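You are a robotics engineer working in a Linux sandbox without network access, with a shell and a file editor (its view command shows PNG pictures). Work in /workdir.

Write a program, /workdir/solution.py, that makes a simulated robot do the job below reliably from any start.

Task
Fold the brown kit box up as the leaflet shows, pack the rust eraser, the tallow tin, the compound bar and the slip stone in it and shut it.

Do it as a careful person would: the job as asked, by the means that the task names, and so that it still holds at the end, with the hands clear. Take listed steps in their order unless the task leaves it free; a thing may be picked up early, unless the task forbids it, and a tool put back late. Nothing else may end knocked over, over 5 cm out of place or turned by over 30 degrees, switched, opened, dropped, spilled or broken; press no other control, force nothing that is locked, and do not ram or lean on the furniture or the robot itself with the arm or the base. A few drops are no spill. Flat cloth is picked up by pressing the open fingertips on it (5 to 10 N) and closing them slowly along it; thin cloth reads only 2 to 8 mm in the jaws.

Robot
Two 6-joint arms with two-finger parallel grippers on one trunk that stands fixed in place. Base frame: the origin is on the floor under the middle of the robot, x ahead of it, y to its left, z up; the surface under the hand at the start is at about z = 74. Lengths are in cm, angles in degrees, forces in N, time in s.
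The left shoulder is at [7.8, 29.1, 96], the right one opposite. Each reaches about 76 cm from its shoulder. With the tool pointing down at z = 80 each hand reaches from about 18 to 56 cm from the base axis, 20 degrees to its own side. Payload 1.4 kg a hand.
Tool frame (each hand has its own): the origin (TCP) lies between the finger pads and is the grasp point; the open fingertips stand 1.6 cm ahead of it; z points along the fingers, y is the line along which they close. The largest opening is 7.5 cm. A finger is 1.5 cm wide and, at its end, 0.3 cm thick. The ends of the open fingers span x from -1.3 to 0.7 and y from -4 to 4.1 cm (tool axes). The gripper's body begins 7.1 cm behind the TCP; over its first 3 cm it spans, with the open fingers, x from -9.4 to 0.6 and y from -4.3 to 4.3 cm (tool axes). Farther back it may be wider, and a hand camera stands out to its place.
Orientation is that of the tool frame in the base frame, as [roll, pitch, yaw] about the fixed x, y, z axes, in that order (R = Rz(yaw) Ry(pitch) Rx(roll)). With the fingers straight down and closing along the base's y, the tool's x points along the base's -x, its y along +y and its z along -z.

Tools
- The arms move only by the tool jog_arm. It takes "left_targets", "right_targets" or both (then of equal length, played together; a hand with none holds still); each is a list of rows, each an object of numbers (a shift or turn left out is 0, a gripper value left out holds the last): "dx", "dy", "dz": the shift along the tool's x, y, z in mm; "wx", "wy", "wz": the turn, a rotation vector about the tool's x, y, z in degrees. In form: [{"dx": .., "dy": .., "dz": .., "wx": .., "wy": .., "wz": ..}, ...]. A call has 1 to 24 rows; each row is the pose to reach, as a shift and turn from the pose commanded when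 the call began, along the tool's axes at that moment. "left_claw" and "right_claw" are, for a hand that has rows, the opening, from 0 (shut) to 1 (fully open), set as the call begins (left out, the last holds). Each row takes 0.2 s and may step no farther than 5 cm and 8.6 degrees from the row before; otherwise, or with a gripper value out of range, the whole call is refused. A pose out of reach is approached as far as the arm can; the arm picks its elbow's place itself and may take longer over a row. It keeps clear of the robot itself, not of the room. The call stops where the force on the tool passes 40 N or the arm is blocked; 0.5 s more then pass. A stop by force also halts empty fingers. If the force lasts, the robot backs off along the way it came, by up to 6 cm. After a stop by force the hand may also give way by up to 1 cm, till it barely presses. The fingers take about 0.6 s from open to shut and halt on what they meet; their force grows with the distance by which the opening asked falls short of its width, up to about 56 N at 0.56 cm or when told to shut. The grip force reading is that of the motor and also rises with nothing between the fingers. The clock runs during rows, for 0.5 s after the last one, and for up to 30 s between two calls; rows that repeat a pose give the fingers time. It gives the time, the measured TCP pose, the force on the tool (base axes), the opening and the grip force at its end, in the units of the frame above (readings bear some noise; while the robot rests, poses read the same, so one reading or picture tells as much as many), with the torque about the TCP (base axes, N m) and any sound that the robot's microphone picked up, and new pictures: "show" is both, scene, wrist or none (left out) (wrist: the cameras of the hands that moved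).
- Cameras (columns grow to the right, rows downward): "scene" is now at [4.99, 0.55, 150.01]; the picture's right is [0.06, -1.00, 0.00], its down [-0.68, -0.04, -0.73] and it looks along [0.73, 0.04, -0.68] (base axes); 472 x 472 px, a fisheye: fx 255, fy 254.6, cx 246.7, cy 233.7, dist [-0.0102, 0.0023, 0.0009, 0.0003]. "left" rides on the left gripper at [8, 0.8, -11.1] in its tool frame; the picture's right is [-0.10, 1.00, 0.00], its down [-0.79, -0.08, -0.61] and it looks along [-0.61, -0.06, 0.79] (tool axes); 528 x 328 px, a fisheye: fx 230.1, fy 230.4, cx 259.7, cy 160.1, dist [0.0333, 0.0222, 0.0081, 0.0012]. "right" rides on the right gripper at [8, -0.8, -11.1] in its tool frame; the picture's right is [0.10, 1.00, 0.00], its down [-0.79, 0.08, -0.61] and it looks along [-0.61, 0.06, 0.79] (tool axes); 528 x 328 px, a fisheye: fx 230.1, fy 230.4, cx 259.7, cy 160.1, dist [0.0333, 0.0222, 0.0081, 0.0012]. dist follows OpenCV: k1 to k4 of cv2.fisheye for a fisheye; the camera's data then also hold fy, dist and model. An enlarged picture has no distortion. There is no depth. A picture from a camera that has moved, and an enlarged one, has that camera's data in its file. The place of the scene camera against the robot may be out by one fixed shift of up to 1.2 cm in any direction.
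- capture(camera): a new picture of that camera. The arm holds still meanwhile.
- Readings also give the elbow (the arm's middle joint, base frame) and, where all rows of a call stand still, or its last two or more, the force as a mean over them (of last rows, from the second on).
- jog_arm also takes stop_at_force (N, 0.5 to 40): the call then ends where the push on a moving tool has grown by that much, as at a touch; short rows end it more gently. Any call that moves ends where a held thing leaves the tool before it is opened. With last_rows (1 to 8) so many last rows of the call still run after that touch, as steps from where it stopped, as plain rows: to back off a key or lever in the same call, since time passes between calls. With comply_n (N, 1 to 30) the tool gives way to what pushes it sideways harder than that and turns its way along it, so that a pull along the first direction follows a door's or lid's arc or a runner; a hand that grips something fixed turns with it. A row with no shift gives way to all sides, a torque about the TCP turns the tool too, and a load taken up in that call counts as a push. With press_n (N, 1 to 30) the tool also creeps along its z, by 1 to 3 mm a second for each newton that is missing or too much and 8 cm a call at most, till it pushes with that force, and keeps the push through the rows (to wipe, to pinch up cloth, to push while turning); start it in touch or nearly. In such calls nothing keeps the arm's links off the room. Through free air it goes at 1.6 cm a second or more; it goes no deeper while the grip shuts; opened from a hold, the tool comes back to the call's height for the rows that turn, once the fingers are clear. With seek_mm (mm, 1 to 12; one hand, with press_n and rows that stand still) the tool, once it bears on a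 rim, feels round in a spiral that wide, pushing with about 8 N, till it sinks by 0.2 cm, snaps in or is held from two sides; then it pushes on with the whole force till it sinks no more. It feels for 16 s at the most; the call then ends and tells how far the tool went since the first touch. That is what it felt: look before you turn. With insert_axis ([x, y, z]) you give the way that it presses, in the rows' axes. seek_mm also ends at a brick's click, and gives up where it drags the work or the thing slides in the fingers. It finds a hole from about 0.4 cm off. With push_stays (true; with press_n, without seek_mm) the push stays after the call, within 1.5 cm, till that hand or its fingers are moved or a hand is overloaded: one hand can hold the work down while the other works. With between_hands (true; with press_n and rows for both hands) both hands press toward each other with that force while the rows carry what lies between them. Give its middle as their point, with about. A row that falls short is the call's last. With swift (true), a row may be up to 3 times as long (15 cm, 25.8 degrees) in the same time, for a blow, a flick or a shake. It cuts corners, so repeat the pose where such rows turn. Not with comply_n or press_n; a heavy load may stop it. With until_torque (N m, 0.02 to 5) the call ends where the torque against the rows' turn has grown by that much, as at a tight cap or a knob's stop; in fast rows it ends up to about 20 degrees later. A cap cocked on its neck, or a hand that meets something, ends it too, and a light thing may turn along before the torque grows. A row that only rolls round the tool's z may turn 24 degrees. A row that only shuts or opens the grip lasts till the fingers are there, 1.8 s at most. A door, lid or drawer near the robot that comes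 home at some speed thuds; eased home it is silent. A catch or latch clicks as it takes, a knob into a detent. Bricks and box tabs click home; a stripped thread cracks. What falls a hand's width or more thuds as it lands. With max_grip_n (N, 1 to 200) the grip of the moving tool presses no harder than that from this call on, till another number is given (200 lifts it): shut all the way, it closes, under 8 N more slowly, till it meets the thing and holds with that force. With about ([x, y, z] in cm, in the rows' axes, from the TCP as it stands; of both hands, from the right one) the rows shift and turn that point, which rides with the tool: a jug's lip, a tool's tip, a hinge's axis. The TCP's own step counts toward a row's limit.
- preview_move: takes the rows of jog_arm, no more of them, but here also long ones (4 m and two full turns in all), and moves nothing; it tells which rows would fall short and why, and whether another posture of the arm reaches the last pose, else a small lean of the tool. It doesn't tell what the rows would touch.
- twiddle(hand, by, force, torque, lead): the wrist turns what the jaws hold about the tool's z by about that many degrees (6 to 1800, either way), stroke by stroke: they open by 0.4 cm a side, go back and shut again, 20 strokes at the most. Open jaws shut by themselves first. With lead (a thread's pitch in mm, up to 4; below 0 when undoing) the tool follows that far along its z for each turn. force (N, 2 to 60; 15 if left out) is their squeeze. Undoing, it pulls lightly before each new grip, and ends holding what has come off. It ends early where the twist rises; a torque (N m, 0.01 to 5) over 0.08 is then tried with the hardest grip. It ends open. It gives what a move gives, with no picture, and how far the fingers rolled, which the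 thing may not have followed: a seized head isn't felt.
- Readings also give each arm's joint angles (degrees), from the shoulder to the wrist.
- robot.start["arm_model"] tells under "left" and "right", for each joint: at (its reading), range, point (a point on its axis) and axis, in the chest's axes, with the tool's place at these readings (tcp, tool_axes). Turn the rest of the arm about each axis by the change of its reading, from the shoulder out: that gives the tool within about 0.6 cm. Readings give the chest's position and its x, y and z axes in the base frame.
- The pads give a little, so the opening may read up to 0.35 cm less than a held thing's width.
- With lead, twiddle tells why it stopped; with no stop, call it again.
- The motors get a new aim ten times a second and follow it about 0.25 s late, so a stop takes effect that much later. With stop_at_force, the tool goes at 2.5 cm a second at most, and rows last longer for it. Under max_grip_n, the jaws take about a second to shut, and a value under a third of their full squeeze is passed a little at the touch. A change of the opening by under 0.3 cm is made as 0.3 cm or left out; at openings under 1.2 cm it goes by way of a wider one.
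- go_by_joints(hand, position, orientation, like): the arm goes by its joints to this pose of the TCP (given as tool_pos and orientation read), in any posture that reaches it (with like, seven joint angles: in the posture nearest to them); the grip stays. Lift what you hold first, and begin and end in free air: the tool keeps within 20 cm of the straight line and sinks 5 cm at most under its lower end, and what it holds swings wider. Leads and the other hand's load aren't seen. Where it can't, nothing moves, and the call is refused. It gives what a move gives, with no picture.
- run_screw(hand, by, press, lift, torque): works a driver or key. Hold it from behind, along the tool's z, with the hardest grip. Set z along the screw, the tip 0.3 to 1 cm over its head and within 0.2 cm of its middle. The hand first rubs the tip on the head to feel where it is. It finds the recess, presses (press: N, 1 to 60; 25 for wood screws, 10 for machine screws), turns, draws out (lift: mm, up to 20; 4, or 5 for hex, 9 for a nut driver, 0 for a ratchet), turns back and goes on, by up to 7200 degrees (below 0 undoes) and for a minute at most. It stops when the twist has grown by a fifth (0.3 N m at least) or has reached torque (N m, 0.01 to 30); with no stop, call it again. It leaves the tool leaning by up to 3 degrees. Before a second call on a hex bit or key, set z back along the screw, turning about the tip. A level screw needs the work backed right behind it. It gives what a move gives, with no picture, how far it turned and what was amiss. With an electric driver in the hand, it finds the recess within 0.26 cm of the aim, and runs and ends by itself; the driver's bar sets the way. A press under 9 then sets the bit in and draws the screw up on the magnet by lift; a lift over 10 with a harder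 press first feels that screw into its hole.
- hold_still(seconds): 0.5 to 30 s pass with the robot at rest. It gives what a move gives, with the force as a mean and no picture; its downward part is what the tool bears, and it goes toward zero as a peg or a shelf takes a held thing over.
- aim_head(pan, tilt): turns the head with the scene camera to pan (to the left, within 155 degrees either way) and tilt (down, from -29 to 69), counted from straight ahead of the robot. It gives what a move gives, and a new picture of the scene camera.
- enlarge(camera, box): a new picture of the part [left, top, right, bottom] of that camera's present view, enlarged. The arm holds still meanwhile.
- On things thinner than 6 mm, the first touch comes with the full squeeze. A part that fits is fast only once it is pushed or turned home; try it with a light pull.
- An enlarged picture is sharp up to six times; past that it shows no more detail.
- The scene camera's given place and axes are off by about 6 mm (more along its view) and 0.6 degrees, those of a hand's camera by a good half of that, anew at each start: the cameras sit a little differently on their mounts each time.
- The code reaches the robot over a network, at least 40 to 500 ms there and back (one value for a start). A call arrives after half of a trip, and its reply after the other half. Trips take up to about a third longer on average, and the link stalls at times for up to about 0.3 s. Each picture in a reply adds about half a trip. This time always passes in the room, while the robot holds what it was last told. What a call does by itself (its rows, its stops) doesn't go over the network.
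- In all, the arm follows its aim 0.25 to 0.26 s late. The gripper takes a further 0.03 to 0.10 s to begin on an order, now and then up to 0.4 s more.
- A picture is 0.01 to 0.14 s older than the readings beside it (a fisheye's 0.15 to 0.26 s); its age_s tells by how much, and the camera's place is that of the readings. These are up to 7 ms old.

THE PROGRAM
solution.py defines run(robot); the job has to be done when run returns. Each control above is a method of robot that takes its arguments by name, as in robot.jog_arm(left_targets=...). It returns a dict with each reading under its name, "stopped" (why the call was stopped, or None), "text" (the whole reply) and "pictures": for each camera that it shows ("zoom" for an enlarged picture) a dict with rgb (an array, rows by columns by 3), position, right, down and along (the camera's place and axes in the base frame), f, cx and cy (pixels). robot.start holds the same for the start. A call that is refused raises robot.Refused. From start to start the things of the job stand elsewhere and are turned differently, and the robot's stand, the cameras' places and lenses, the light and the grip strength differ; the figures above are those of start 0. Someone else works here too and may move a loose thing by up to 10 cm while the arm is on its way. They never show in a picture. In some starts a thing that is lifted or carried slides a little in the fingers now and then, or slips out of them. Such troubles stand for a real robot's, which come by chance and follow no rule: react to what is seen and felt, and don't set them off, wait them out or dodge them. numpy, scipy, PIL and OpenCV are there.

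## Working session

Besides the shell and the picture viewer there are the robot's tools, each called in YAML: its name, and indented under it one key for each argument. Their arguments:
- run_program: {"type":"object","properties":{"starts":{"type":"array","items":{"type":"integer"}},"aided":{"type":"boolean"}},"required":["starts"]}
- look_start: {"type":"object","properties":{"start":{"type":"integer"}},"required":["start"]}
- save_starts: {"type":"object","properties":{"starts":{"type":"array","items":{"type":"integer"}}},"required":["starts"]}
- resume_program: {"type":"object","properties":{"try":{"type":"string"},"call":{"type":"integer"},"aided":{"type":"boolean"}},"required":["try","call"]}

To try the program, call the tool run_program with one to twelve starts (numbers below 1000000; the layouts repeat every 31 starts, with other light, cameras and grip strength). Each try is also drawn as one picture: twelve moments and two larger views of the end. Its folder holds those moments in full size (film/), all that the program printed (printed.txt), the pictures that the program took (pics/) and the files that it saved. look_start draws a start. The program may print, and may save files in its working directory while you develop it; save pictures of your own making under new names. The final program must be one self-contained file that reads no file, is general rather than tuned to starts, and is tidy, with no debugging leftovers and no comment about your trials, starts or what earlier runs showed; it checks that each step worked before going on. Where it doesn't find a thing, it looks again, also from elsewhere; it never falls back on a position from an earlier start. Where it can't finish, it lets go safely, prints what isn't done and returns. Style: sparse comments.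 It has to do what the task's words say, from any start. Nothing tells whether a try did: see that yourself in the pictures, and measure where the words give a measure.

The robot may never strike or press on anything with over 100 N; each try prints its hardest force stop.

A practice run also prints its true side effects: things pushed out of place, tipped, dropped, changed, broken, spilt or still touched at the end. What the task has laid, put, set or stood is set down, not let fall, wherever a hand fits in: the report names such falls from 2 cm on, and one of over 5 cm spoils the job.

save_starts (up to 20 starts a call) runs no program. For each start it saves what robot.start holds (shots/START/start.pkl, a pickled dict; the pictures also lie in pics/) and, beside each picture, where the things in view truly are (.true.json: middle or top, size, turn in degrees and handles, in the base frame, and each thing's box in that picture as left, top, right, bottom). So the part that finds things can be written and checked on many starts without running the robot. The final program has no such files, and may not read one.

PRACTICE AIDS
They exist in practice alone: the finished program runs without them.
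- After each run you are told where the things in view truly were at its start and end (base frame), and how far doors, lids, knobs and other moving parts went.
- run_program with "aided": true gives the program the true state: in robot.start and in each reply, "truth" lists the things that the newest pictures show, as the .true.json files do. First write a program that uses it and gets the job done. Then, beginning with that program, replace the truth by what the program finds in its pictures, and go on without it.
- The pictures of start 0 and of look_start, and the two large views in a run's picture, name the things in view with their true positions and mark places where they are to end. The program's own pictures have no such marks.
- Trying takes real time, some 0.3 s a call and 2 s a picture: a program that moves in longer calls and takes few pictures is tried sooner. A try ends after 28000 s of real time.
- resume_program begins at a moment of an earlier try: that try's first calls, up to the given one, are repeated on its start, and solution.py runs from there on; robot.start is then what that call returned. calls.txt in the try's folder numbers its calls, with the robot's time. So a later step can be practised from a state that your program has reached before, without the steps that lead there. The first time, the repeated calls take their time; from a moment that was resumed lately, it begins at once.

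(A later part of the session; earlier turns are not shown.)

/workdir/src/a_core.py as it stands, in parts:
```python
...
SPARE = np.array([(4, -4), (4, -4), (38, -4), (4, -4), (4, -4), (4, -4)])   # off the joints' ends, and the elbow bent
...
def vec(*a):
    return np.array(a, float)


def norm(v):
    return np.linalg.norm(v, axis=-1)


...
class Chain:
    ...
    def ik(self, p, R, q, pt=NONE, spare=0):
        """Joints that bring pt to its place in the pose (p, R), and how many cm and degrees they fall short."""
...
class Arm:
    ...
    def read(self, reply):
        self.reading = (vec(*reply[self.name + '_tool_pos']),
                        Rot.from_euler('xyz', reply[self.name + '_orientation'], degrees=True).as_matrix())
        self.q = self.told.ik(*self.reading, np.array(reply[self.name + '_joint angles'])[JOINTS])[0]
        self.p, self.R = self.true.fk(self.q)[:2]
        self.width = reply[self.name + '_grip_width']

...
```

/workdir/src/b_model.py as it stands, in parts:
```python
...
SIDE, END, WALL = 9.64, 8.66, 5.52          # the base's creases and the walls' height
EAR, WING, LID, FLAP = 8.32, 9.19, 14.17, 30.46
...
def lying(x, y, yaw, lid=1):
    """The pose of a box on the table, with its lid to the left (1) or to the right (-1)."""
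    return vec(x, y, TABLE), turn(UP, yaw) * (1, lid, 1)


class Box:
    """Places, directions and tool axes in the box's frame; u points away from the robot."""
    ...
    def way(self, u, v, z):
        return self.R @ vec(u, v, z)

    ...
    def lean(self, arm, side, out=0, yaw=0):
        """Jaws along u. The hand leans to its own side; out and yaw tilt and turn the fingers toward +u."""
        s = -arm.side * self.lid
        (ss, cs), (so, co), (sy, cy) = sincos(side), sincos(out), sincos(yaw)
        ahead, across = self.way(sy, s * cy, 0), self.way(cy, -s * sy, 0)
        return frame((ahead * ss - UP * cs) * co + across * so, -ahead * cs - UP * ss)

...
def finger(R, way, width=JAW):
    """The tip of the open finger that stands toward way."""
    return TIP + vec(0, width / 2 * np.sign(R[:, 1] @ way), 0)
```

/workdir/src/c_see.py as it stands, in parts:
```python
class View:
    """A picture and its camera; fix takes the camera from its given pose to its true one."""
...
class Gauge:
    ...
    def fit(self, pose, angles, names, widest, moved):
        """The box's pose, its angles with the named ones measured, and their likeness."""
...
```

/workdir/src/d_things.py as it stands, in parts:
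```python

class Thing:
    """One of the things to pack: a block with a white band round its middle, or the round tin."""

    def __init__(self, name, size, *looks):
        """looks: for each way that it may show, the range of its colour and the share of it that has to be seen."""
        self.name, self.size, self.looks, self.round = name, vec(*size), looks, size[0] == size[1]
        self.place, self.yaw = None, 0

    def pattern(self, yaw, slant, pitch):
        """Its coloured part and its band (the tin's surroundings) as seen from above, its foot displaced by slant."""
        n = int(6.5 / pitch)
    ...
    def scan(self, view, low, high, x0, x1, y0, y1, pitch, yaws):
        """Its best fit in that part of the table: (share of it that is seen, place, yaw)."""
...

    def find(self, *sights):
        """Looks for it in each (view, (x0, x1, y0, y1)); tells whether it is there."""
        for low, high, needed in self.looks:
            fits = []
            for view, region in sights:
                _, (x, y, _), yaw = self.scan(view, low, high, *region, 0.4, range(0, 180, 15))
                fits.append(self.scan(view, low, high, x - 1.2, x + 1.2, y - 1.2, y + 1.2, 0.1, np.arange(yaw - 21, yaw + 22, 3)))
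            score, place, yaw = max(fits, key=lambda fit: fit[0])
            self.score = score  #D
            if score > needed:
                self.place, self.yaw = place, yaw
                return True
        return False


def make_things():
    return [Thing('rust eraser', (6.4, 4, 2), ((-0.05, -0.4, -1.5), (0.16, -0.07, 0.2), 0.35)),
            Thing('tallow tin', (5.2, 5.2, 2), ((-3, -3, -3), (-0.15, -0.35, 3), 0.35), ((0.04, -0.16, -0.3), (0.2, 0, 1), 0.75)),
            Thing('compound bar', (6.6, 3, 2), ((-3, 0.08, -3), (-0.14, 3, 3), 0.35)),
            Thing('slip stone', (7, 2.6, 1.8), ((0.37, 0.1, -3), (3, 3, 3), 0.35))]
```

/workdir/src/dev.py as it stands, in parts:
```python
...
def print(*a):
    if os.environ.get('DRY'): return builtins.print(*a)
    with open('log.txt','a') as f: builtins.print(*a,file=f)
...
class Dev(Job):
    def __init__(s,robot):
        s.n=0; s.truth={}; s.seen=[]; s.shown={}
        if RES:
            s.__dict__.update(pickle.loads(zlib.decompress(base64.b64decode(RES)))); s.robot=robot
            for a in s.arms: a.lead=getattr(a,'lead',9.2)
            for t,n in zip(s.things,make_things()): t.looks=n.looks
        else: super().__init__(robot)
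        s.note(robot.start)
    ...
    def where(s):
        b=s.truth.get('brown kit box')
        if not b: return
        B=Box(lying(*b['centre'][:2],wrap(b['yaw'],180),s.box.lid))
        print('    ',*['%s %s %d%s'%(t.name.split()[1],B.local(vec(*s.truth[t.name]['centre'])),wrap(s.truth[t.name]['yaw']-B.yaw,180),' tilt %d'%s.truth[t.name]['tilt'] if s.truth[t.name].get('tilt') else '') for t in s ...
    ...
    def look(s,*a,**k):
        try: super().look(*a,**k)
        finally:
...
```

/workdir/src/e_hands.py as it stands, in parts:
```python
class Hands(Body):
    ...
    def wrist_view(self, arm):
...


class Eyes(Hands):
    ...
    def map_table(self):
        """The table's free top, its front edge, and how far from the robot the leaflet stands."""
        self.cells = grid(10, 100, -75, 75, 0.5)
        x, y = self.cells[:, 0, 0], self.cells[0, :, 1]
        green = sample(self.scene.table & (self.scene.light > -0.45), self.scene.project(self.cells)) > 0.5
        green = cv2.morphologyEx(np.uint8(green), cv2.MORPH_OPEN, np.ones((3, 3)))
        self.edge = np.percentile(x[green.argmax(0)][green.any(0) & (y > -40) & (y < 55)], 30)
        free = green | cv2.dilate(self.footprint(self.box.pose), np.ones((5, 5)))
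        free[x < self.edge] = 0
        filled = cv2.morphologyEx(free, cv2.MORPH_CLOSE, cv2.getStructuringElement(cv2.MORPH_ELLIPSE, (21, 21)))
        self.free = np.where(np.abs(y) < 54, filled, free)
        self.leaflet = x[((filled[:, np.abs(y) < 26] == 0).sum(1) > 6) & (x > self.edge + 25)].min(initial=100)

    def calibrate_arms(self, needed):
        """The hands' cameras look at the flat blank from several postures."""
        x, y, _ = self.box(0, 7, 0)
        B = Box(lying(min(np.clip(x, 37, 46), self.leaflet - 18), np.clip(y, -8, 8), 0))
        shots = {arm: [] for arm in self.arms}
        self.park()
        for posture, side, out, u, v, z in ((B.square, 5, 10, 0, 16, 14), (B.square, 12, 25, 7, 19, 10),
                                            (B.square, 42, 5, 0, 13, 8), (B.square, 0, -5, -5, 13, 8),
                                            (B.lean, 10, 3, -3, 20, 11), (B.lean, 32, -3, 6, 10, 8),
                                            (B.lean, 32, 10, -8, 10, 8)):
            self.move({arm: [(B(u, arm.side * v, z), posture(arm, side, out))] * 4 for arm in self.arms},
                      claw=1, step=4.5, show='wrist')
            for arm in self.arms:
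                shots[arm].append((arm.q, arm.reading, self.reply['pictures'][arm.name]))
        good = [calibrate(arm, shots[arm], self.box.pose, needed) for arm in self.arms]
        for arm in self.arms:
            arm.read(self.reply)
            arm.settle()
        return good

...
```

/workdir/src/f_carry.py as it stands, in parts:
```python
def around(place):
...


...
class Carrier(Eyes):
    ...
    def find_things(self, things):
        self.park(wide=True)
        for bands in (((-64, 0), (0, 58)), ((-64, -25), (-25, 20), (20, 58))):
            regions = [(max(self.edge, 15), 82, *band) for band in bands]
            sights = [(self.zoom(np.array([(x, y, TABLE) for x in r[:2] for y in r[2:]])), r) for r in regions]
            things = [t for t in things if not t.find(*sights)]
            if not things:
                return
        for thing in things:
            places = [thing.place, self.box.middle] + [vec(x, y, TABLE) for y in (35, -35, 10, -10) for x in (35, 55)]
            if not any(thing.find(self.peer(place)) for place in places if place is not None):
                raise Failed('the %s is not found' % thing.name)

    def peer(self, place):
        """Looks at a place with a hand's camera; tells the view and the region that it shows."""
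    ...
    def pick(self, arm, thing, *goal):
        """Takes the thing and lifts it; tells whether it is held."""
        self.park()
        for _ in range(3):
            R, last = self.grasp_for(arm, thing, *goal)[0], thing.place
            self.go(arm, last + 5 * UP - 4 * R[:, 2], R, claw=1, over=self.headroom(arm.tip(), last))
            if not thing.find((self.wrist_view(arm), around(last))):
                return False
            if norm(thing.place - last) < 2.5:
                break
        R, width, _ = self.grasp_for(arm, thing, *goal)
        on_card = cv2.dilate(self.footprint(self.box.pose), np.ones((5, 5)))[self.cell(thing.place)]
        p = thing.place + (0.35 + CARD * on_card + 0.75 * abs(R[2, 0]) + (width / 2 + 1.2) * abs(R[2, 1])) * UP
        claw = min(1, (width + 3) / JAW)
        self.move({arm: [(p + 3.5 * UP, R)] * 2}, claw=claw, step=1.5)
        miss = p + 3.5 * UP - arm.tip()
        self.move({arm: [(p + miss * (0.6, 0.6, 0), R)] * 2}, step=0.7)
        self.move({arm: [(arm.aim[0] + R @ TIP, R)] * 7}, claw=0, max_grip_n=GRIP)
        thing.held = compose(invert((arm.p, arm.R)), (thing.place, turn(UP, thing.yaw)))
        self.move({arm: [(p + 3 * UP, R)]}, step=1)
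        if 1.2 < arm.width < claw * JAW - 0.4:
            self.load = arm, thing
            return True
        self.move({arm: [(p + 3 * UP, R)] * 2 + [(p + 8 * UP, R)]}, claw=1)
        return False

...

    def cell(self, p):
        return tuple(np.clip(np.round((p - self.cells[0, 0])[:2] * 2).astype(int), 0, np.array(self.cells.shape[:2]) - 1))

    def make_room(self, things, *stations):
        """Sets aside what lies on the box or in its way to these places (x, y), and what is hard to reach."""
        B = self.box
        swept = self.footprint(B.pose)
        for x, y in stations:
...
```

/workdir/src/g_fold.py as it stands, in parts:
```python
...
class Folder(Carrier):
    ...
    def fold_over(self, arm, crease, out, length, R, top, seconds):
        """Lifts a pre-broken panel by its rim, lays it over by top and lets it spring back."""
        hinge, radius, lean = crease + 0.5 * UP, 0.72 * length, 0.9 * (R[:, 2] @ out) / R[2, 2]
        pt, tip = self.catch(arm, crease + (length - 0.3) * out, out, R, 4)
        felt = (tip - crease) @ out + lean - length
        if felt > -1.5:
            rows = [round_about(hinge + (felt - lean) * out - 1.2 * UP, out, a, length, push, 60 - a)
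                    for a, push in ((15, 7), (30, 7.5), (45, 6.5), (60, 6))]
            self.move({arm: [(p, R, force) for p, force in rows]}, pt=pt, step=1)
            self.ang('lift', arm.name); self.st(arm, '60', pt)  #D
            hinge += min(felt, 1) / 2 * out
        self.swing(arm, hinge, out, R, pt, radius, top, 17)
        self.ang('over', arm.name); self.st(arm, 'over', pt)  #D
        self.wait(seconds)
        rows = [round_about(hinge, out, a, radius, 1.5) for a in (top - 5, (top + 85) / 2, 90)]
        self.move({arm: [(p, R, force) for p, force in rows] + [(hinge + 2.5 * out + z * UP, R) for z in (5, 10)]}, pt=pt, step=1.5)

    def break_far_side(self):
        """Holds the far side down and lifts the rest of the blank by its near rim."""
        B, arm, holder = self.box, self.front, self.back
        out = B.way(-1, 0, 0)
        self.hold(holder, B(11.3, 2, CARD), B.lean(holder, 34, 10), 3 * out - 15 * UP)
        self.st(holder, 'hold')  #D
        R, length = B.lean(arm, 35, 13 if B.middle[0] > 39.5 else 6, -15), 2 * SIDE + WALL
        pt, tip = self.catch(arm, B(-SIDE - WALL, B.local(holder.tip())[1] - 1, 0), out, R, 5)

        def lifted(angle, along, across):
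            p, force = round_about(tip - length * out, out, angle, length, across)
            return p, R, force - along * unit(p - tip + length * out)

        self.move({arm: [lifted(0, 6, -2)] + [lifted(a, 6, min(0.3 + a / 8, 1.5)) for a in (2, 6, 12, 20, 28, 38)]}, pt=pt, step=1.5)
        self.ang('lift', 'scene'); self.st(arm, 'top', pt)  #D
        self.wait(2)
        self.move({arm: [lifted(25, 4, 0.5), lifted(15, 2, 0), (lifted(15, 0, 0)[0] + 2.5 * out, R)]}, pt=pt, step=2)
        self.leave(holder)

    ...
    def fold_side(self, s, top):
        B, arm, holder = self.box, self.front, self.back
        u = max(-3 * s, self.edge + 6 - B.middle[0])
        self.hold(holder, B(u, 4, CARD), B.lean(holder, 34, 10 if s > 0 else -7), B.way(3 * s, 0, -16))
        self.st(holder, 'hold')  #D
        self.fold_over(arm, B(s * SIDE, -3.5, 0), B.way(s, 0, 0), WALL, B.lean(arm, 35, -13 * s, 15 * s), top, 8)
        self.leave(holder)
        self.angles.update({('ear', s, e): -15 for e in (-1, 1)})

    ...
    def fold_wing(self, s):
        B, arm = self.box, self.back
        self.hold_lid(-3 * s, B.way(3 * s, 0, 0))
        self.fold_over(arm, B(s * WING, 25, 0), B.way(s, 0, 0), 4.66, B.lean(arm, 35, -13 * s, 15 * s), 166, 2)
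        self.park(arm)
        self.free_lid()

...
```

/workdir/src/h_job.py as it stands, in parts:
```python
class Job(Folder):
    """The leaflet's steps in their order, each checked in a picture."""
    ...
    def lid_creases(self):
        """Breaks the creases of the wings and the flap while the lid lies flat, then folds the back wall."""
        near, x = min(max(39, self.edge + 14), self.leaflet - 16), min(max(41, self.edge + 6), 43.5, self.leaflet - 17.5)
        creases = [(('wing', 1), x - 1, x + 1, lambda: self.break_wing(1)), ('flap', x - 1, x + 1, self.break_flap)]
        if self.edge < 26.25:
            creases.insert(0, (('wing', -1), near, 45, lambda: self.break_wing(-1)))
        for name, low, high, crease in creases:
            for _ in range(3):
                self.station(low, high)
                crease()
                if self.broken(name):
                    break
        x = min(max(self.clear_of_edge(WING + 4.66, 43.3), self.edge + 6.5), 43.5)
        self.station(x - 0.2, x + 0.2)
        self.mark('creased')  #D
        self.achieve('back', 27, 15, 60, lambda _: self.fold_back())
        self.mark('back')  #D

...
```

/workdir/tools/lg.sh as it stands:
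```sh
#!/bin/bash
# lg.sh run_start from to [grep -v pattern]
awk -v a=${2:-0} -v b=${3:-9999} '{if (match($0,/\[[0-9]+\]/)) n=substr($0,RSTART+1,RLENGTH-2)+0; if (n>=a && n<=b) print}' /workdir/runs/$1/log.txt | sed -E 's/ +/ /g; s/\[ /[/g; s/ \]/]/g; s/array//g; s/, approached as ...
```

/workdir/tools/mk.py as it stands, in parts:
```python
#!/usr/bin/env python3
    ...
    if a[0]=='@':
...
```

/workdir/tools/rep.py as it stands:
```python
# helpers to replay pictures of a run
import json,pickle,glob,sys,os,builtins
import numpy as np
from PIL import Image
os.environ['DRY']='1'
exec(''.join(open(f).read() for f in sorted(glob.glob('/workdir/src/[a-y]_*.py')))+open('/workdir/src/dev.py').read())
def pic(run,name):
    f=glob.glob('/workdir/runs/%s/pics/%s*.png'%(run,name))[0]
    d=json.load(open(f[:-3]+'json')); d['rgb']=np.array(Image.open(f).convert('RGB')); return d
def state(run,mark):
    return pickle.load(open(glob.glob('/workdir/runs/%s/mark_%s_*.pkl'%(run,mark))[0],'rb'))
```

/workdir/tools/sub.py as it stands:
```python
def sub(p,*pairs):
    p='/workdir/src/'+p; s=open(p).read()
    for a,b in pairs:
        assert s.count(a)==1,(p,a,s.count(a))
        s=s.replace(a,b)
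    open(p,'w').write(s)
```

View /tmp/a.png

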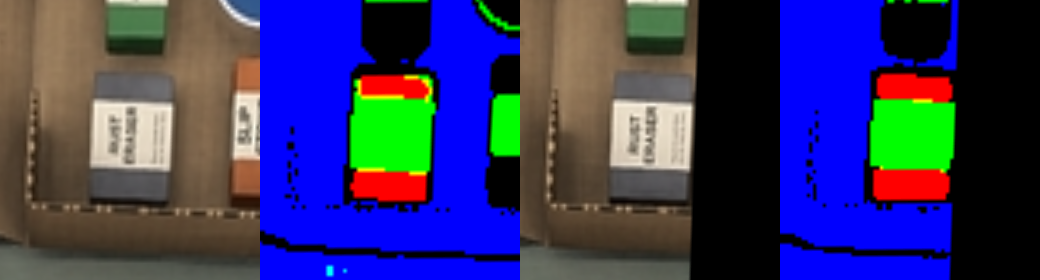

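```bash
cd /workdir && python3 - <<'E'
exec(open('tools/sub.py').read())
sub('d_things.py',
('''    def find(self, *sights):
        """Looks for it in each (view, (x0, x1, y0, y1)); tells whether it is there."""
        for low, high, needed in self.looks:
            fits = []
            for view, region in sights:
                _, (x, y, _), yaw = self.scan(view, low, high, *region, 0.4, range(0, 180, 15))
                fits.append(self.scan(view, low, high, x - 1.2, x + 1.2, y - 1.2, y + 1.2, 0.1, np.arange(yaw - 21, yaw + 22, 3)))
            score, place, yaw = max(fits, key=lambda fit: fit[0])
            self.score = score  #D
            if score > needed:
                self.place, self.yaw = place, yaw
                return True
        return False
''','''    def find(self, possible, *sights):
        """Looks for it in each (view, (x0, x1, y0, y1)); tells whether it is seen at a possible place."""
        for low, high, needed in self.looks:
            rough = [(*self.scan(view, low, high, *xs, *ys, 0.4, range(0, 180, 15)), view)
                     for view, region in sights for xs in spans(*region[:2]) for ys in spans(*region[2:])]
            rough = sorted((fit for fit in rough if possible(fit[1])), key=lambda fit: -fit[0])[:3]
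            fits = [self.scan(view, low, high, x - 1.2, x + 1.2, y - 1.2, y + 1.2, 0.1, np.arange(yaw - 21, yaw + 22, 3))
                    for _, (x, y, _), yaw, view in rough]
            score, place, yaw = max(fits, key=lambda fit: fit[0], default=(0, None, 0))
            self.score = score  #D
            if score > needed:
                self.place, self.yaw = place, yaw
                return True
        return False
'''),
('''

class Thing:''','''

def spans(low, high):
    ends = np.linspace(low, high, int((high - low) / 28) + 2)
    return zip(ends, ends[1:])


class Thing:'''))
sub('e_hands.py',
("""        self.free = np.where(np.abs(y) < 54, filled, free)
""","""        self.top, self.free = cv2.dilate(filled, np.ones((7, 7))), np.where(np.abs(y) < 54, filled, free)
"""),
("""    def calibrate_arms(self, needed):""","""    def cell(self, p):
        return tuple(np.clip(np.round((p - self.cells[0, 0])[:2] * 2).astype(int), 0, np.array(self.cells.shape[:2]) - 1))

    def on_table(self, p):
        return self.top[self.cell(p)]

    def calibrate_arms(self, needed):"""))
sub('f_carry.py',
("""    def cell(self, p):
        return tuple(np.clip(np.round((p - self.cells[0, 0])[:2] * 2).astype(int), 0, np.array(self.cells.shape[:2]) - 1))

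""",""),
("t.find(*sights)","t.find(self.on_table, *sights)"),
("thing.find(self.peer(place))","thing.find(self.on_table, self.peer(place))"),
("thing.find((self.wrist_view(arm), around(last)))","thing.find(self.on_table, (self.wrist_view(arm), around(last)))"),
("((-64, -25), (-25, 20), (20, 58))","((-64, -25), (-25, 20), (20, 64))"))
E
cat > /tmp/t.py <<'E'
exec(open('/workdir/tools/rep.py').read())
import time
# all first looks: scores at the true place, and the best false score elsewhere
for run in sorted(glob.glob('/workdir/runs/07[0189]_*')):
    run=run.split('/')[-1]
    try: S=state(run,'ready')
    except Exception as e: continue
    zs=sorted(glob.glob('/workdir/runs/%s/pics/*_zoom.png'%run))
    names=[z.split('/')[-1][:3] for z in zs]
    top=cv2.dilate(cv2.morphologyEx(S['free'],cv2.MORPH_CLOSE,cv2.getStructuringElement(cv2.MORPH_ELLIPSE,(21,21))),np.ones((7,7)))
    cell=lambda p: tuple(np.clip(np.round((p - S['cells'][0, 0])[:2] * 2).astype(int), 0, np.array(top.shape) - 1))
    sights=[(View(pic(run,n),S['fix']),(max(S['edge'],15),82,*b)) for n,b in zip(names[2:4],((-64,0),(0,64)))]
    out=[]; t0=time.time()
    for t in make_things():
        ok=t.find(lambda p: top[cell(p)],*sights); s=t.score; true=t.place
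        t.looks=t.looks[:1]
        t.find(lambda p: top[cell(p)] and norm(p-true)>6,*sights)
        out.append('%.2f/%.2f'%(s,t.score))
    print(run,*out,'%.1fs'%((time.time()-t0)/2))
E
python3 /tmp/t.py
```

```text
070_start13 0.70/0.11 0.89/-0.22 0.82/0.25 0.74/0.28 2.2s
070_start23 0.63/-0.01 0.91/-0.15 0.58/0.21 0.74/0.19 2.6s
070_start24 0.60/0.07 0.85/-0.12 0.55/0.23 0.76/0.17 1.8s
070_start25 0.68/0.27 0.86/0.00 0.78/0.28 0.74/0.27 2.3s
070_start3 0.72/0.03 0.89/-0.19 0.81/0.22 0.75/0.26 2.1s
071_start10 0.61/0.06 0.85/-0.25 0.78/0.24 0.78/0.26 1.5s
071_start12 0.39/0.12 0.85/-0.02 0.45/0.21 0.77/0.13 2.1s
071_start17 0.70/-0.03 0.91/-0.21 0.77/0.18 0.76/0.25 2.3s
071_start26 0.65/-0.02 0.91/-0.22 0.84/0.23 0.75/0.27 2.5s
071_start28 0.69/0.05 0.86/0.00 0.78/0.20 0.74/0.26 1.9s
071_start9 0.69/0.05 0.88/-0.15 0.79/0.23 0.74/0.26 2.5s
078_start0 0.66/0.07 0.90/-0.14 0.73/0.28 0.78/0.26 1.9s
078_start12 0.39/0.11 0.86/-0.02 0.45/0.21 0.76/0.12 1.8s
078_start17 0.70/-0.01 0.92/-0.19 0.77/0.19 0.76/0.25 2.5s
078_start2 0.73/0.07 0.89/-0.21 0.78/0.23 0.76/0.27 2.6s
078_start4 0.72/-0.03 0.88/-0.19 0.78/0.22 0.77/0.26 2.0s
078_start9 0.69/0.07 0.89/-0.14 0.79/0.24 0.73/0.26 2.4s
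079_start11 0.65/0.05 0.87/-0.18 0.74/0.23 0.72/0.24 1.9s
079_start12 0.39/-0.01 0.85/-0.02 0.46/0.21 0.77/0.07 2.0s
079_start4 0.72/-0.03 0.88/-0.19 0.78/0.22 0.77/0.26 2.2s
079_start6 0.63/0.02 0.89/0.00 0.68/0.13 0.74/0.20 2.0s
079_start7 0.70/0.03 0.86/-0.02 0.78/0.26 0.76/0.26 2.1s
079_start8 0.71/0.02 0.92/-0.18 0.75/0.23 0.72/0.25 2.1s
```

```bash
cd /workdir && tools/lg.sh 079_start11 190 325 "look|swept|pinched:|\] ear|\[.*stop" | cut -c1-140 | head -64
```

```text
[190] look (42.7 -6.2 3) q=0.93 side-=92: ear-- -39, side- 94 | 43.1 -7.3 2 
[197] look (43.5 -6.1 1) q=0.94 : ear-+ -39 | 43.9 -7.2 1 
[201] ear r at [-14.7 -10.5 2.7] off [-0.2 -0.3 0.2] F [0 2.3 -6.1] w 0.0
[202] ear: side- 87 | 44.4 -6.9 3 
[209] swept: ear-- 140 | 44.5 -6.9 3 
[209] swept r at [-6.7 -6 3.1] off [-0.6 0.8 0.6] F [0.3 2.3 -4.7] w 5.7
[211] pinched: ear-- 170 | 44.5 -6.9 3 
[216] look (44.0 -5.8 3) q=0.96 ear--=94: ear-- 94 | 44.5 -6.9 3 
[222] look (43.5 -6.1 2) q=0.97 : | 43.9 -7.2 1 
[226] ear r at [14.5 -10.4 3.4] off [-0 -0.2 0.9] F [-0.2 1.2 -3.9] w 0.0
[227] ear: side+ 96 | 44.9 -7.9 6 
[247] swept: ear+- 127, side+ 92, top 1 | 44.0 -6.5 4 
[247] swept r at [6.1 -4.7 3.8] off [0.2 2.7 1.3] F [-0.1 6.6 -1.4] w 5.66
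[249] pinched: ear+- 165 | 44.0 -6.5 4 
[254] look (43.4 -5.3 5) q=0.96 ear+-=94: ear+- 93 | 43.9 -6.5 5 
[266] look (43.2 -5.6 4) q=0.96 : | 43.7 -6.7 3 
[275] look (43.1 -5.8 3) q=0.96 : | 43.6 -6.9 2 
[279] ear l at [14.7 10.4 2.7] off [0.2 0.2 0.2] F [-0.5 -0.2 -1.1] w 0.0
[280] ear: side+ 88 | 43.2 -7.2 3 
[287] swept: ear++ 142 | 43.1 -7.2 3 
[287] swept l at [6.7 5.6 3.1] off [0.5 -1.1 0.6] F [0.1 -0.6 -0.2] w 5.7
[289] pinched: ear++ 167 | 43.1 -7.2 3 
[294] look (42.5 -6.1 4) q=0.96 ear++=95: | 42.9 -7.3 4 
[306] look (43.7 -6.1 1) q=0.96 : | 44.1 -7.2 1 
[310] ear l at [-14.3 9.9 2.8] off [0.2 -0.3 0.3] F [0.2 -0.6 -1.3] w 0.0
[311] ear: ear++ 93 | 44.2 -7.5 -1 
[318] swept: ear-+ 145 | 44.2 -7.5 -2 
[318] swept l at [-7.1 4.7 2.9] off [-0.3 -1 0.4] F [-0.8 -0.3 -0.6] w 5.74
[320] pinched: ear-+ 168 | 44.2 -7.5 -2 
[325] look (43.8 -6.4 -1) q=0.99 ear-+=94: ear-+ 94 | 44.2 -7.5 -2 
```

```bash
cd /workdir && tools/lg.sh 079_start11 440 600 | cut -c1-125 | grep -v "lid held\| hold " | head -64
```

```text
[444] look (41.3 -6.2 -3) q=0.99 : | 41.8 -7.2 -4 
MARK creased 444
[449] on r at [-0.1 -8.5 3.4] off [-0.1 0.5 0.4] F [-0.4 3.1 -0.4] w 0.0
[451] 45: back 47 | 42.0 -4.5 -4 tilt 47
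[451] 45 r at [0.1 -0.8 14.8] off [0.1 0.3 0.3] F [-0.5 4.8 -4.6] w 0.0
[451] h l at [-1.3 11.7 0] off [-0 0.2 -0.4] F [0.5 -2.2 -18.7] w 0.0
[453] 88: back 90 | 42.3 1.5 -4 tilt 90
[453] 88 r at [0.2 11.8 17.6] off [0.2 0.3 0.3] F [-0.6 0.3 -7.4] w 0.0
[453] h l at [-1.3 11.7 0] off [-0 0.2 -0.4] F [0.5 -2.2 -18.7] w 0.0
[456] free: back 24 | 41.8 -6.5 -4 tilt 24
[463] look (41.3 -6.3 -3) q=0.99 back=27: back 27 | 41.8 -7.3 -4 
MARK back 463
[469] down l at [14.7 25.2 0.7] off [-0.3 0.2 0.2] F [0.3 -0.9 -4.1] w 7.49
[470] in l at [13.7 25.2 0.6] off [0.1 0.2 -0.1] F [-4 -0.5 -2] w 7.49
[472] lift: wing+ 58 | 41.9 -6.3 -4 tilt 26
[472] 60 l at [11.6 25.2 3.8] off [0.3 0.2 0.5] F [-5.3 -0.8 1.5] w 7.49
[479] over: wing+ 167 | 41.9 -6.3 -3 tilt 26
[479] over l at [5.8 25.3 1.6] off [-0.5 0.3 -0.6] F [-3 -0.2 -1.8] w 7.49
[488] look (41.3 -6.3 -3) q=0.99 wing+=98: wing+ 98 | 41.8 -7.3 -3 
[494] down l at [-15.2 25.1 -0.3] off [-0.2 0.1 0] F [-0 -1.2 -1.5] w 7.49
[495] in l at [-14.1 25.1 -0.4] off [-0.5 0.1 -0] F [4.2 -0.8 -0.5] w 7.49
[497] lift: | 41.3 -5.9 -7 tilt 27
[497] 60 l at [-7 24.8 4.6] off [4.7 -0.2 1.2] F [-0.4 0.1 2.5] w 7.49
[500] over: | 41.3 -5.9 -7 tilt 27
[500] over l at [-5.6 25.6 0.9] off [0.5 0.6 -0.4] F [-0.2 -0.7 -0.7] w 7.49
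[509] look (40.6 -6.0 -7) q=0.99 wing-=0: back 29 | 41.1 -7.0 -7 
[515] down l at [-15.2 25.3 -0.4] off [-0.1 0.3 -0.1] F [-0 -1 -0.3] w 7.49
[516] in l at [-14.1 25.3 -0.3] off [-0.5 0.3 -0.1] F [4.2 -1.3 -1.3] w 7.49
[518] lift: | 40.8 -5.6 -11 tilt 27
[518] 60 l at [-7.4 25.2 4.1] off [4.4 0.2 0.8] F [-0.3 0.3 3.8] w 7.49
[521] over: | 40.8 -5.6 -11 tilt 27
[521] over l at [-5.7 25.5 0.9] off [0.4 0.5 -0.4] F [-0 -0.7 -0.8] w 7.49
[530] look (40.0 -5.6 -9) q=0.98 wing-=4: | 40.5 -6.7 -11 
[536] down l at [-15.1 25.3 -0.3] off [-0 0.3 0] F [0.1 -1.4 -1.3] w 7.49
[537] in l at [-13.5 25.5 -0.2] off [0 0.5 0.1] F [4.1 -2.1 -3] w 7.49
[539] lift: wing- 47 | 40.4 -5.4 -13 tilt 27
[539] 60 l at [-11.3 25.8 3.3] off [-0.1 0.8 -0] F [5.8 -2.7 1.4] w 7.49
[550] over: wing- 168 | 40.4 -5.4 -13 tilt 27
[550] over l at [-5.9 25.4 1.3] off [-0.1 0.4 -0.2] F [2.7 -1 -5.9] w 7.49
[559] look (39.6 -5.5 -12) q=0.99 wing-=96: wing- 97, back 30 | 40.1 -6.5 -13 
[565] down l at [-0.1 36.5 0.2] off [-0.1 0.3 0.2] F [-0.1 -0.8 -4.2] w 7.49
[566] in l at [-0.1 34.7 0.3] off [-0.1 -0.1 0.1] F [-0.1 -3.9 -2.9] w 7.49
[568] lift: flap 67 | 40.4 -5.5 -13 tilt 27
[568] 60 l at [-0.1 31.8 3.6] off [-0.1 -0.6 0.3] F [0.1 -4.5 1.9] w 7.49
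[571] over: flap 122 | 40.4 -5.5 -13 tilt 27
[571] over l at [-0.1 28.6 3.4] off [-0.1 -0.8 -0.2] F [-0.1 -3.6 0.1] w 7.49
[580] look (39.6 -5.5 -12) q=0.99 flap=66: flap 68, back 29 | 40.1 -6.5 -13 
MARK flap 580
[587] 90: lid 6, back 88 | 40.2 -6.5 -13 
[587] 90 l at [-0.2 7.6 18.7] off [-0.2 -0.2 -0.4] F [-0.1 -0.1 0.8] w 0.0
 wall 89 lid 6
[589] 30: lid 30, back 90 | 40.2 -6.5 -13 
[589] 30 l at [-0.2 1.9 16.7] off [-0.2 0.1 -0.6] F [0.5 -1.9 0.5] w 0.0
 wall 91 lid 30
[594] look (39.7 -5.6 -12) q=0.98 back=44: lid 14, back 43 | 40.2 -6.6 -13 
MARK raised 594
 eraser [-5 55.5 1] 38 tin [7.1 -24.7 1] -6 bar [-14.7 51.4 1] 41 stone [18.5 -30.2 0.9] 0
[599] look (39.7 -5.5 -12) q=0.99 : | 40.2 -6.6 -13 
```

```bash
cd /workdir && cat > /tmp/t.py <<'E'
exec(open('/workdir/tools/rep.py').read())
S=state('079_start11','back'); arm=S['left']
for x in (37.5,39,41,43.5):
    B=Box(lying(x,-6,0))
    for name,a,rim,v in (('wing',S['left'],13.55,25),('side',S['right'],14.86,-3.5)):
        out=[]
        for o in (13,20,25,30,35):
            R=B.lean(a,35,o,-15); pt=finger(R,B.way(-1,0,0)); p=B(-rim-1.5,v,-0.5)
            q,dp,dr=a.true.ik(p-R@pt,R,vec(0,50,60,50,90,0),pt,SPARE)
            t=p-R@pt
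            corners=np.array([t+R@vec(cx,cy,cz) for cx in (-9.4,0.6) for cy in (-4.3,4.3) for cz in (-7.1,-10.1,-14)]+[t+R@vec(10,cy,-11) for cy in (-2,2)])
            low=corners[corners[:,2]<90.5]
            out.append('%d: %.1f/%.0f elb %.0f minx %.1f'%(o,dp,dr,q[2],low[:,0].min()))
        print(x,name,' | '.join(out))
print(arm.told.limits.T)
E
python3 /tmp/t.py
```

```text
37.5 wing 13: 0.0/0 elb 159 minx 19.1 | 20: 0.0/0 elb 166 minx 17.7 | 25: 0.0/1 elb 171 minx 15.7 | 30: 0.0/5 elb 171 minx 14.5 | 35: 0.0/10 elb 171 minx 13.3
37.5 side 13: 0.0/0 elb 158 minx 17.8 | 20: 0.0/0 elb 165 minx 16.4 | 25: 0.0/0 elb 169 minx 14.4 | 30: 0.0/2 elb 171 minx 13.2 | 35: 0.0/6 elb 171 minx 12.0
39 wing 13: 0.0/0 elb 155 minx 20.6 | 20: 0.0/0 elb 163 minx 19.2 | 25: 0.0/0 elb 168 minx 17.2 | 30: 0.0/2 elb 171 minx 16.0 | 35: 0.0/7 elb 171 minx 14.8
39 side 13: 0.0/0 elb 155 minx 19.3 | 20: 0.0/0 elb 162 minx 17.9 | 25: 0.0/0 elb 166 minx 15.9 | 30: 0.0/0 elb 170 minx 14.7 | 35: 0.0/3 elb 171 minx 13.5
41 wing 13: 0.0/0 elb 150 minx 22.6 | 20: 0.0/0 elb 158 minx 21.2 | 25: 0.0/0 elb 163 minx 19.2 | 30: 0.0/0 elb 169 minx 18.0 | 35: 0.0/3 elb 171 minx 16.8
41 side 13: 0.0/0 elb 151 minx 21.3 | 20: 0.0/0 elb 158 minx 19.9 | 25: 0.0/0 elb 163 minx 17.9 | 30: 0.0/0 elb 167 minx 16.7 | 35: 0.0/0 elb 170 minx 15.5
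43.5 wing 13: 0.0/0 elb 144 minx 25.1 | 20: 0.0/0 elb 152 minx 23.7 | 25: 0.0/0 elb 158 minx 21.7 | 30: 0.0/0 elb 163 minx 20.5 | 35: 0.0/0 elb 168 minx 19.3
43.5 side 13: 0.0/0 elb 145 minx 23.8 | 20: 0.0/0 elb 153 minx 22.4 | 25: 0.0/0 elb 158 minx 20.4 | 30: 0.0/0 elb 162 minx 19.2 | 35: 0.0/0 elb 166 minx 18.0
[[-148.  -88.    2.  -88.    2. -118.]
 [ 173.  118.  175.   88.  178.  118.]]
```

```bash
cd /workdir && python3 - <<'E'
exec(open('tools/sub.py').read())
sub('g_fold.py',
('''    def break_far_side(self):''','''    def fold_aside(self, arm, s, crease, length, top, seconds):
        """The same for a panel at the box's side; where it stands out over the table's edge, the finger leans well under it."""
        x = crease[0] + s * length
        R = self.box.lean(arm, 35, -s * (np.clip(3 * (x - 19.5), 13, 25) if x < self.edge else 13), 15 * s)
        self.fold_over(arm, crease, self.box.way(s, 0, 0), length, R, top, seconds)

    def break_far_side(self):'''),
("self.fold_over(arm, B(s * SIDE, -3.5, 0), B.way(s, 0, 0), WALL, B.lean(arm, 35, -13 * s, 15 * s), top, 8)","self.fold_aside(arm, s, B(s * SIDE, -3.5, 0), WALL, top, 8)"),
("self.fold_over(arm, B(s * WING, 25, 0), B.way(s, 0, 0), 4.66, B.lean(arm, 35, -13 * s, 15 * s), 166, 2)","self.fold_aside(arm, s, B(s * WING, 25, 0), 4.66, 166, 2)"),
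("Lifts a pre-broken panel by its rim","Lifts a panel by its rim"))
sub('h_job.py',("if self.edge < 26.25:","if self.edge < 29.25:"))
sub('dev.py',("            for t,n in zip","            if not hasattr(s,'top'): s.top=cv2.dilate(s.free,np.ones((9,9)))\n            for t,n in zip"))
E
cat > ex/s4.py <<'E'

def run(robot):
    job = Job(robot)
    job.fold_wing(-1); job.angles['wing',-1]=96; job.look(('wing',-1))
E
python3 tools/mk.py ex/s4.py @079_start11:back
```

```text
/workdir/runs/079_start11/mark_back_463.pkl
```

resume_program:
  try: "079_start11"
  call: 463
  aided: true

```text
start 11: the program ran to its end; ended at 1085 s after 28 calls; force stops 0; side effects: none; picture: runs/080_start11/film.png
truly, at the start (base frame, cm): brown kit box middle [48.6, 3.5, 74.1], turned 12.0 degrees; rust eraser middle [50.3, 44.3, 75.0], turned 180.0 degrees; brown kit box inside top [48.5, 3.7, 74.3], turned 12.0 degrees; tallow tin middle [58.6, -23.8, 75.0], turned 178.0 degrees; compound bar middle [41.9, 39.5, 75.2], turned -100.0 degrees; slip stone middle [60.9, -41.3, 74.9], turned 165.0 degrees; brown kit box left back ear middle [34.0, 11.8, 74.1], turned to 0.0 degrees (shut 90.0, open 0.0); brown kit box left lid wing middle [32.6, 23.2, 74.2], turned to 0.0 degrees (shut 90.0, open 0.0); brown kit box left side middle [36.5, 0.8, 74.1], turned to 0.0 degrees (shut 90.0, open 0.0); brown kit box back wall middle [46.1, 14.7, 74.1], turned to -0.0 degrees (shut 90.0, open 0.0); brown kit box lid middle [43.8, 25.3, 74.2], turned to 0.0 degrees (shut 90.0, open 0.0); brown kit box lid flap middle [41.5, 35.5, 74.1], turned to -0.0 degrees (shut 90.0, open 0.0); brown kit box left front ear middle [38.9, -10.1, 74.1], turned to -0.0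 degrees (shut 90.0, open 0.0); brown kit box right lid wing middle [54.8, 28.1, 74.2], turned to 0.0 degrees (shut 90.0, open 0.0); brown kit box right back ear middle [58.3, 17.2, 74.1], turned to 0.0 degrees (shut 90.0, open 0.0); brown kit box front wall middle [51.0, -7.6, 74.1], turned to -0.0 degrees (shut 90.0, open 0.0)
truly, at the end (base frame, cm): brown kit box middle [41.5, -7.2, 74.1], turned -5.0 degrees; rust eraser middle [47.8, 48.6, 75.0], turned -155.0 degrees; brown kit box inside top [41.6, -7.0, 74.3], turned -5.0 degrees; tallow tin middle [41.6, -32.3, 75.0], turned 161.0 degrees; compound bar middle [37.4, 46.8, 75.0], turned -152.0 degrees; slip stone middle [51.4, -40.2, 74.9], turned 167.0 degrees; brown kit box lid flap middle [44.3, 22.4, 85.9], turned to 8.6 degrees (shut 90.0, open 0.0); brown kit box left lid wing middle [34.7, 13.5, 82.7], turned to 100.7 degrees (shut 90.0, open 0.0); brown kit box wall top middle [40.8, -15.5, 79.7], turned to 80.2 degrees (shut 90.0, open 0.0); brown kit box lid middle [43.5, 13.4, 80.7], turned to -0.5 degrees (shut 90.0, open 0.0); brown kit box front wall middle [40.7, -15.9, 76.9], turned to 89.6 degrees (shut 90.0, open 0.0); brown kit box inner wall middle [40.8, -15.2, 77.1], turned to 98.9 degrees (shut 90.0, open 0.0); brown kit box right lid wing middle [54.7, 12.4, 81.2], turned to 11.6 degrees (shut 90.0, open 0.0); brown kit box left side middle [31.9, -6.3, 76.9], turned to 88.7 degrees (shut 90.0, open 0.0); brown kit box left back ear middle [35.6, 1.6, 77.0], turned to 92.0 degrees (shut 90.0, open 0.0); brown kit box back wall middle [42.6, 3.8, 75.5], turned to 28.7 degrees (shut 90.0, open 0.0)
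truly, parts that move: brown kit box left back ear turns from 90 (shut) to 0 (open) degrees: 0 at the start, -70.3 to 168.3 on the way, 92 at the end; brown kit box left lid wing turns from 90 (shut) to 0 (open) degrees: 0 at the start, 0 to 172 on the way, 100.7 at the end; brown kit box left side turns from 90 (shut) to 0 (open) degrees: 0 at the start, -2.4 to 158.5 on the way, 88.7 at the end; brown kit box back wall turns from 90 (shut) to 0 (open) degrees: -0 at the start, -3.3 to 90.5 on the way, 28.7 at the end; brown kit box lid turns from 90 (shut) to 0 (open) degrees: 0 at the start, -0.6 to 4.7 on the way, -0.5 at the end; brown kit box lid flap turns from 90 (shut) to 0 (open) degrees: -0 at the start, -0.1 to 30.9 on the way, 8.6 at the end; brown kit box left front ear turns from 90 (shut) to 0 (open) degrees: -0 at the start, -70.3 to 169.6 on the way, 89.6 at the end; brown kit box right lid wing turns from 90 (shut) to 0 (open) degrees: 0 at the start, 0 to 35 on the way, 11.6 at the end
```

```bash
cd /workdir && tools/lg.sh 080_start11 | cut -c1-125 | head -20
```

```text
[466] hold r at [2.8 17.8 0.4] off [-0.3 -0.2 -0.3] F [-2.4 -0.1 -11.7] w 0.0
[467] lid held: | 41.8 -6.3 -4 tilt 27
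[469] down l at [-15.3 25.3 -0.2] off [-0.2 0.3 0.1] F [2.1 -4.2 -7.1] w 7.49
[470] in l at [-13.5 25.3 -0.5] off [0 0.3 -0.1] F [3.8 -0.7 0.7] w 7.49
[472] lift: wing- 51 | 41.7 -6.2 -5 tilt 27
[472] 60 l at [-11.3 25.5 3.1] off [-0.1 0.5 -0.2] F [4.8 -1.4 3.8] w 7.49
[482] over: wing- 172 | 41.6 -6.2 -5 tilt 27
[482] over l at [-6.2 25.4 1.2] off [-0.3 0.4 -0.1] F [1.7 -1.9 -7.8] w 7.49
[491] look (41.1 -6.1 -4) q=0.99 wing-=100: wing- 101, back 29 | 41.5 -7.2 -5 
```

```bash
cd /workdir && python3 tools/mk.py; python3 -c "print([31*k+l for k,l in zip(range(3,20),(14,15,16,18,19,21))])"
```

```text
[107, 139, 171, 204, 236, 269]
```

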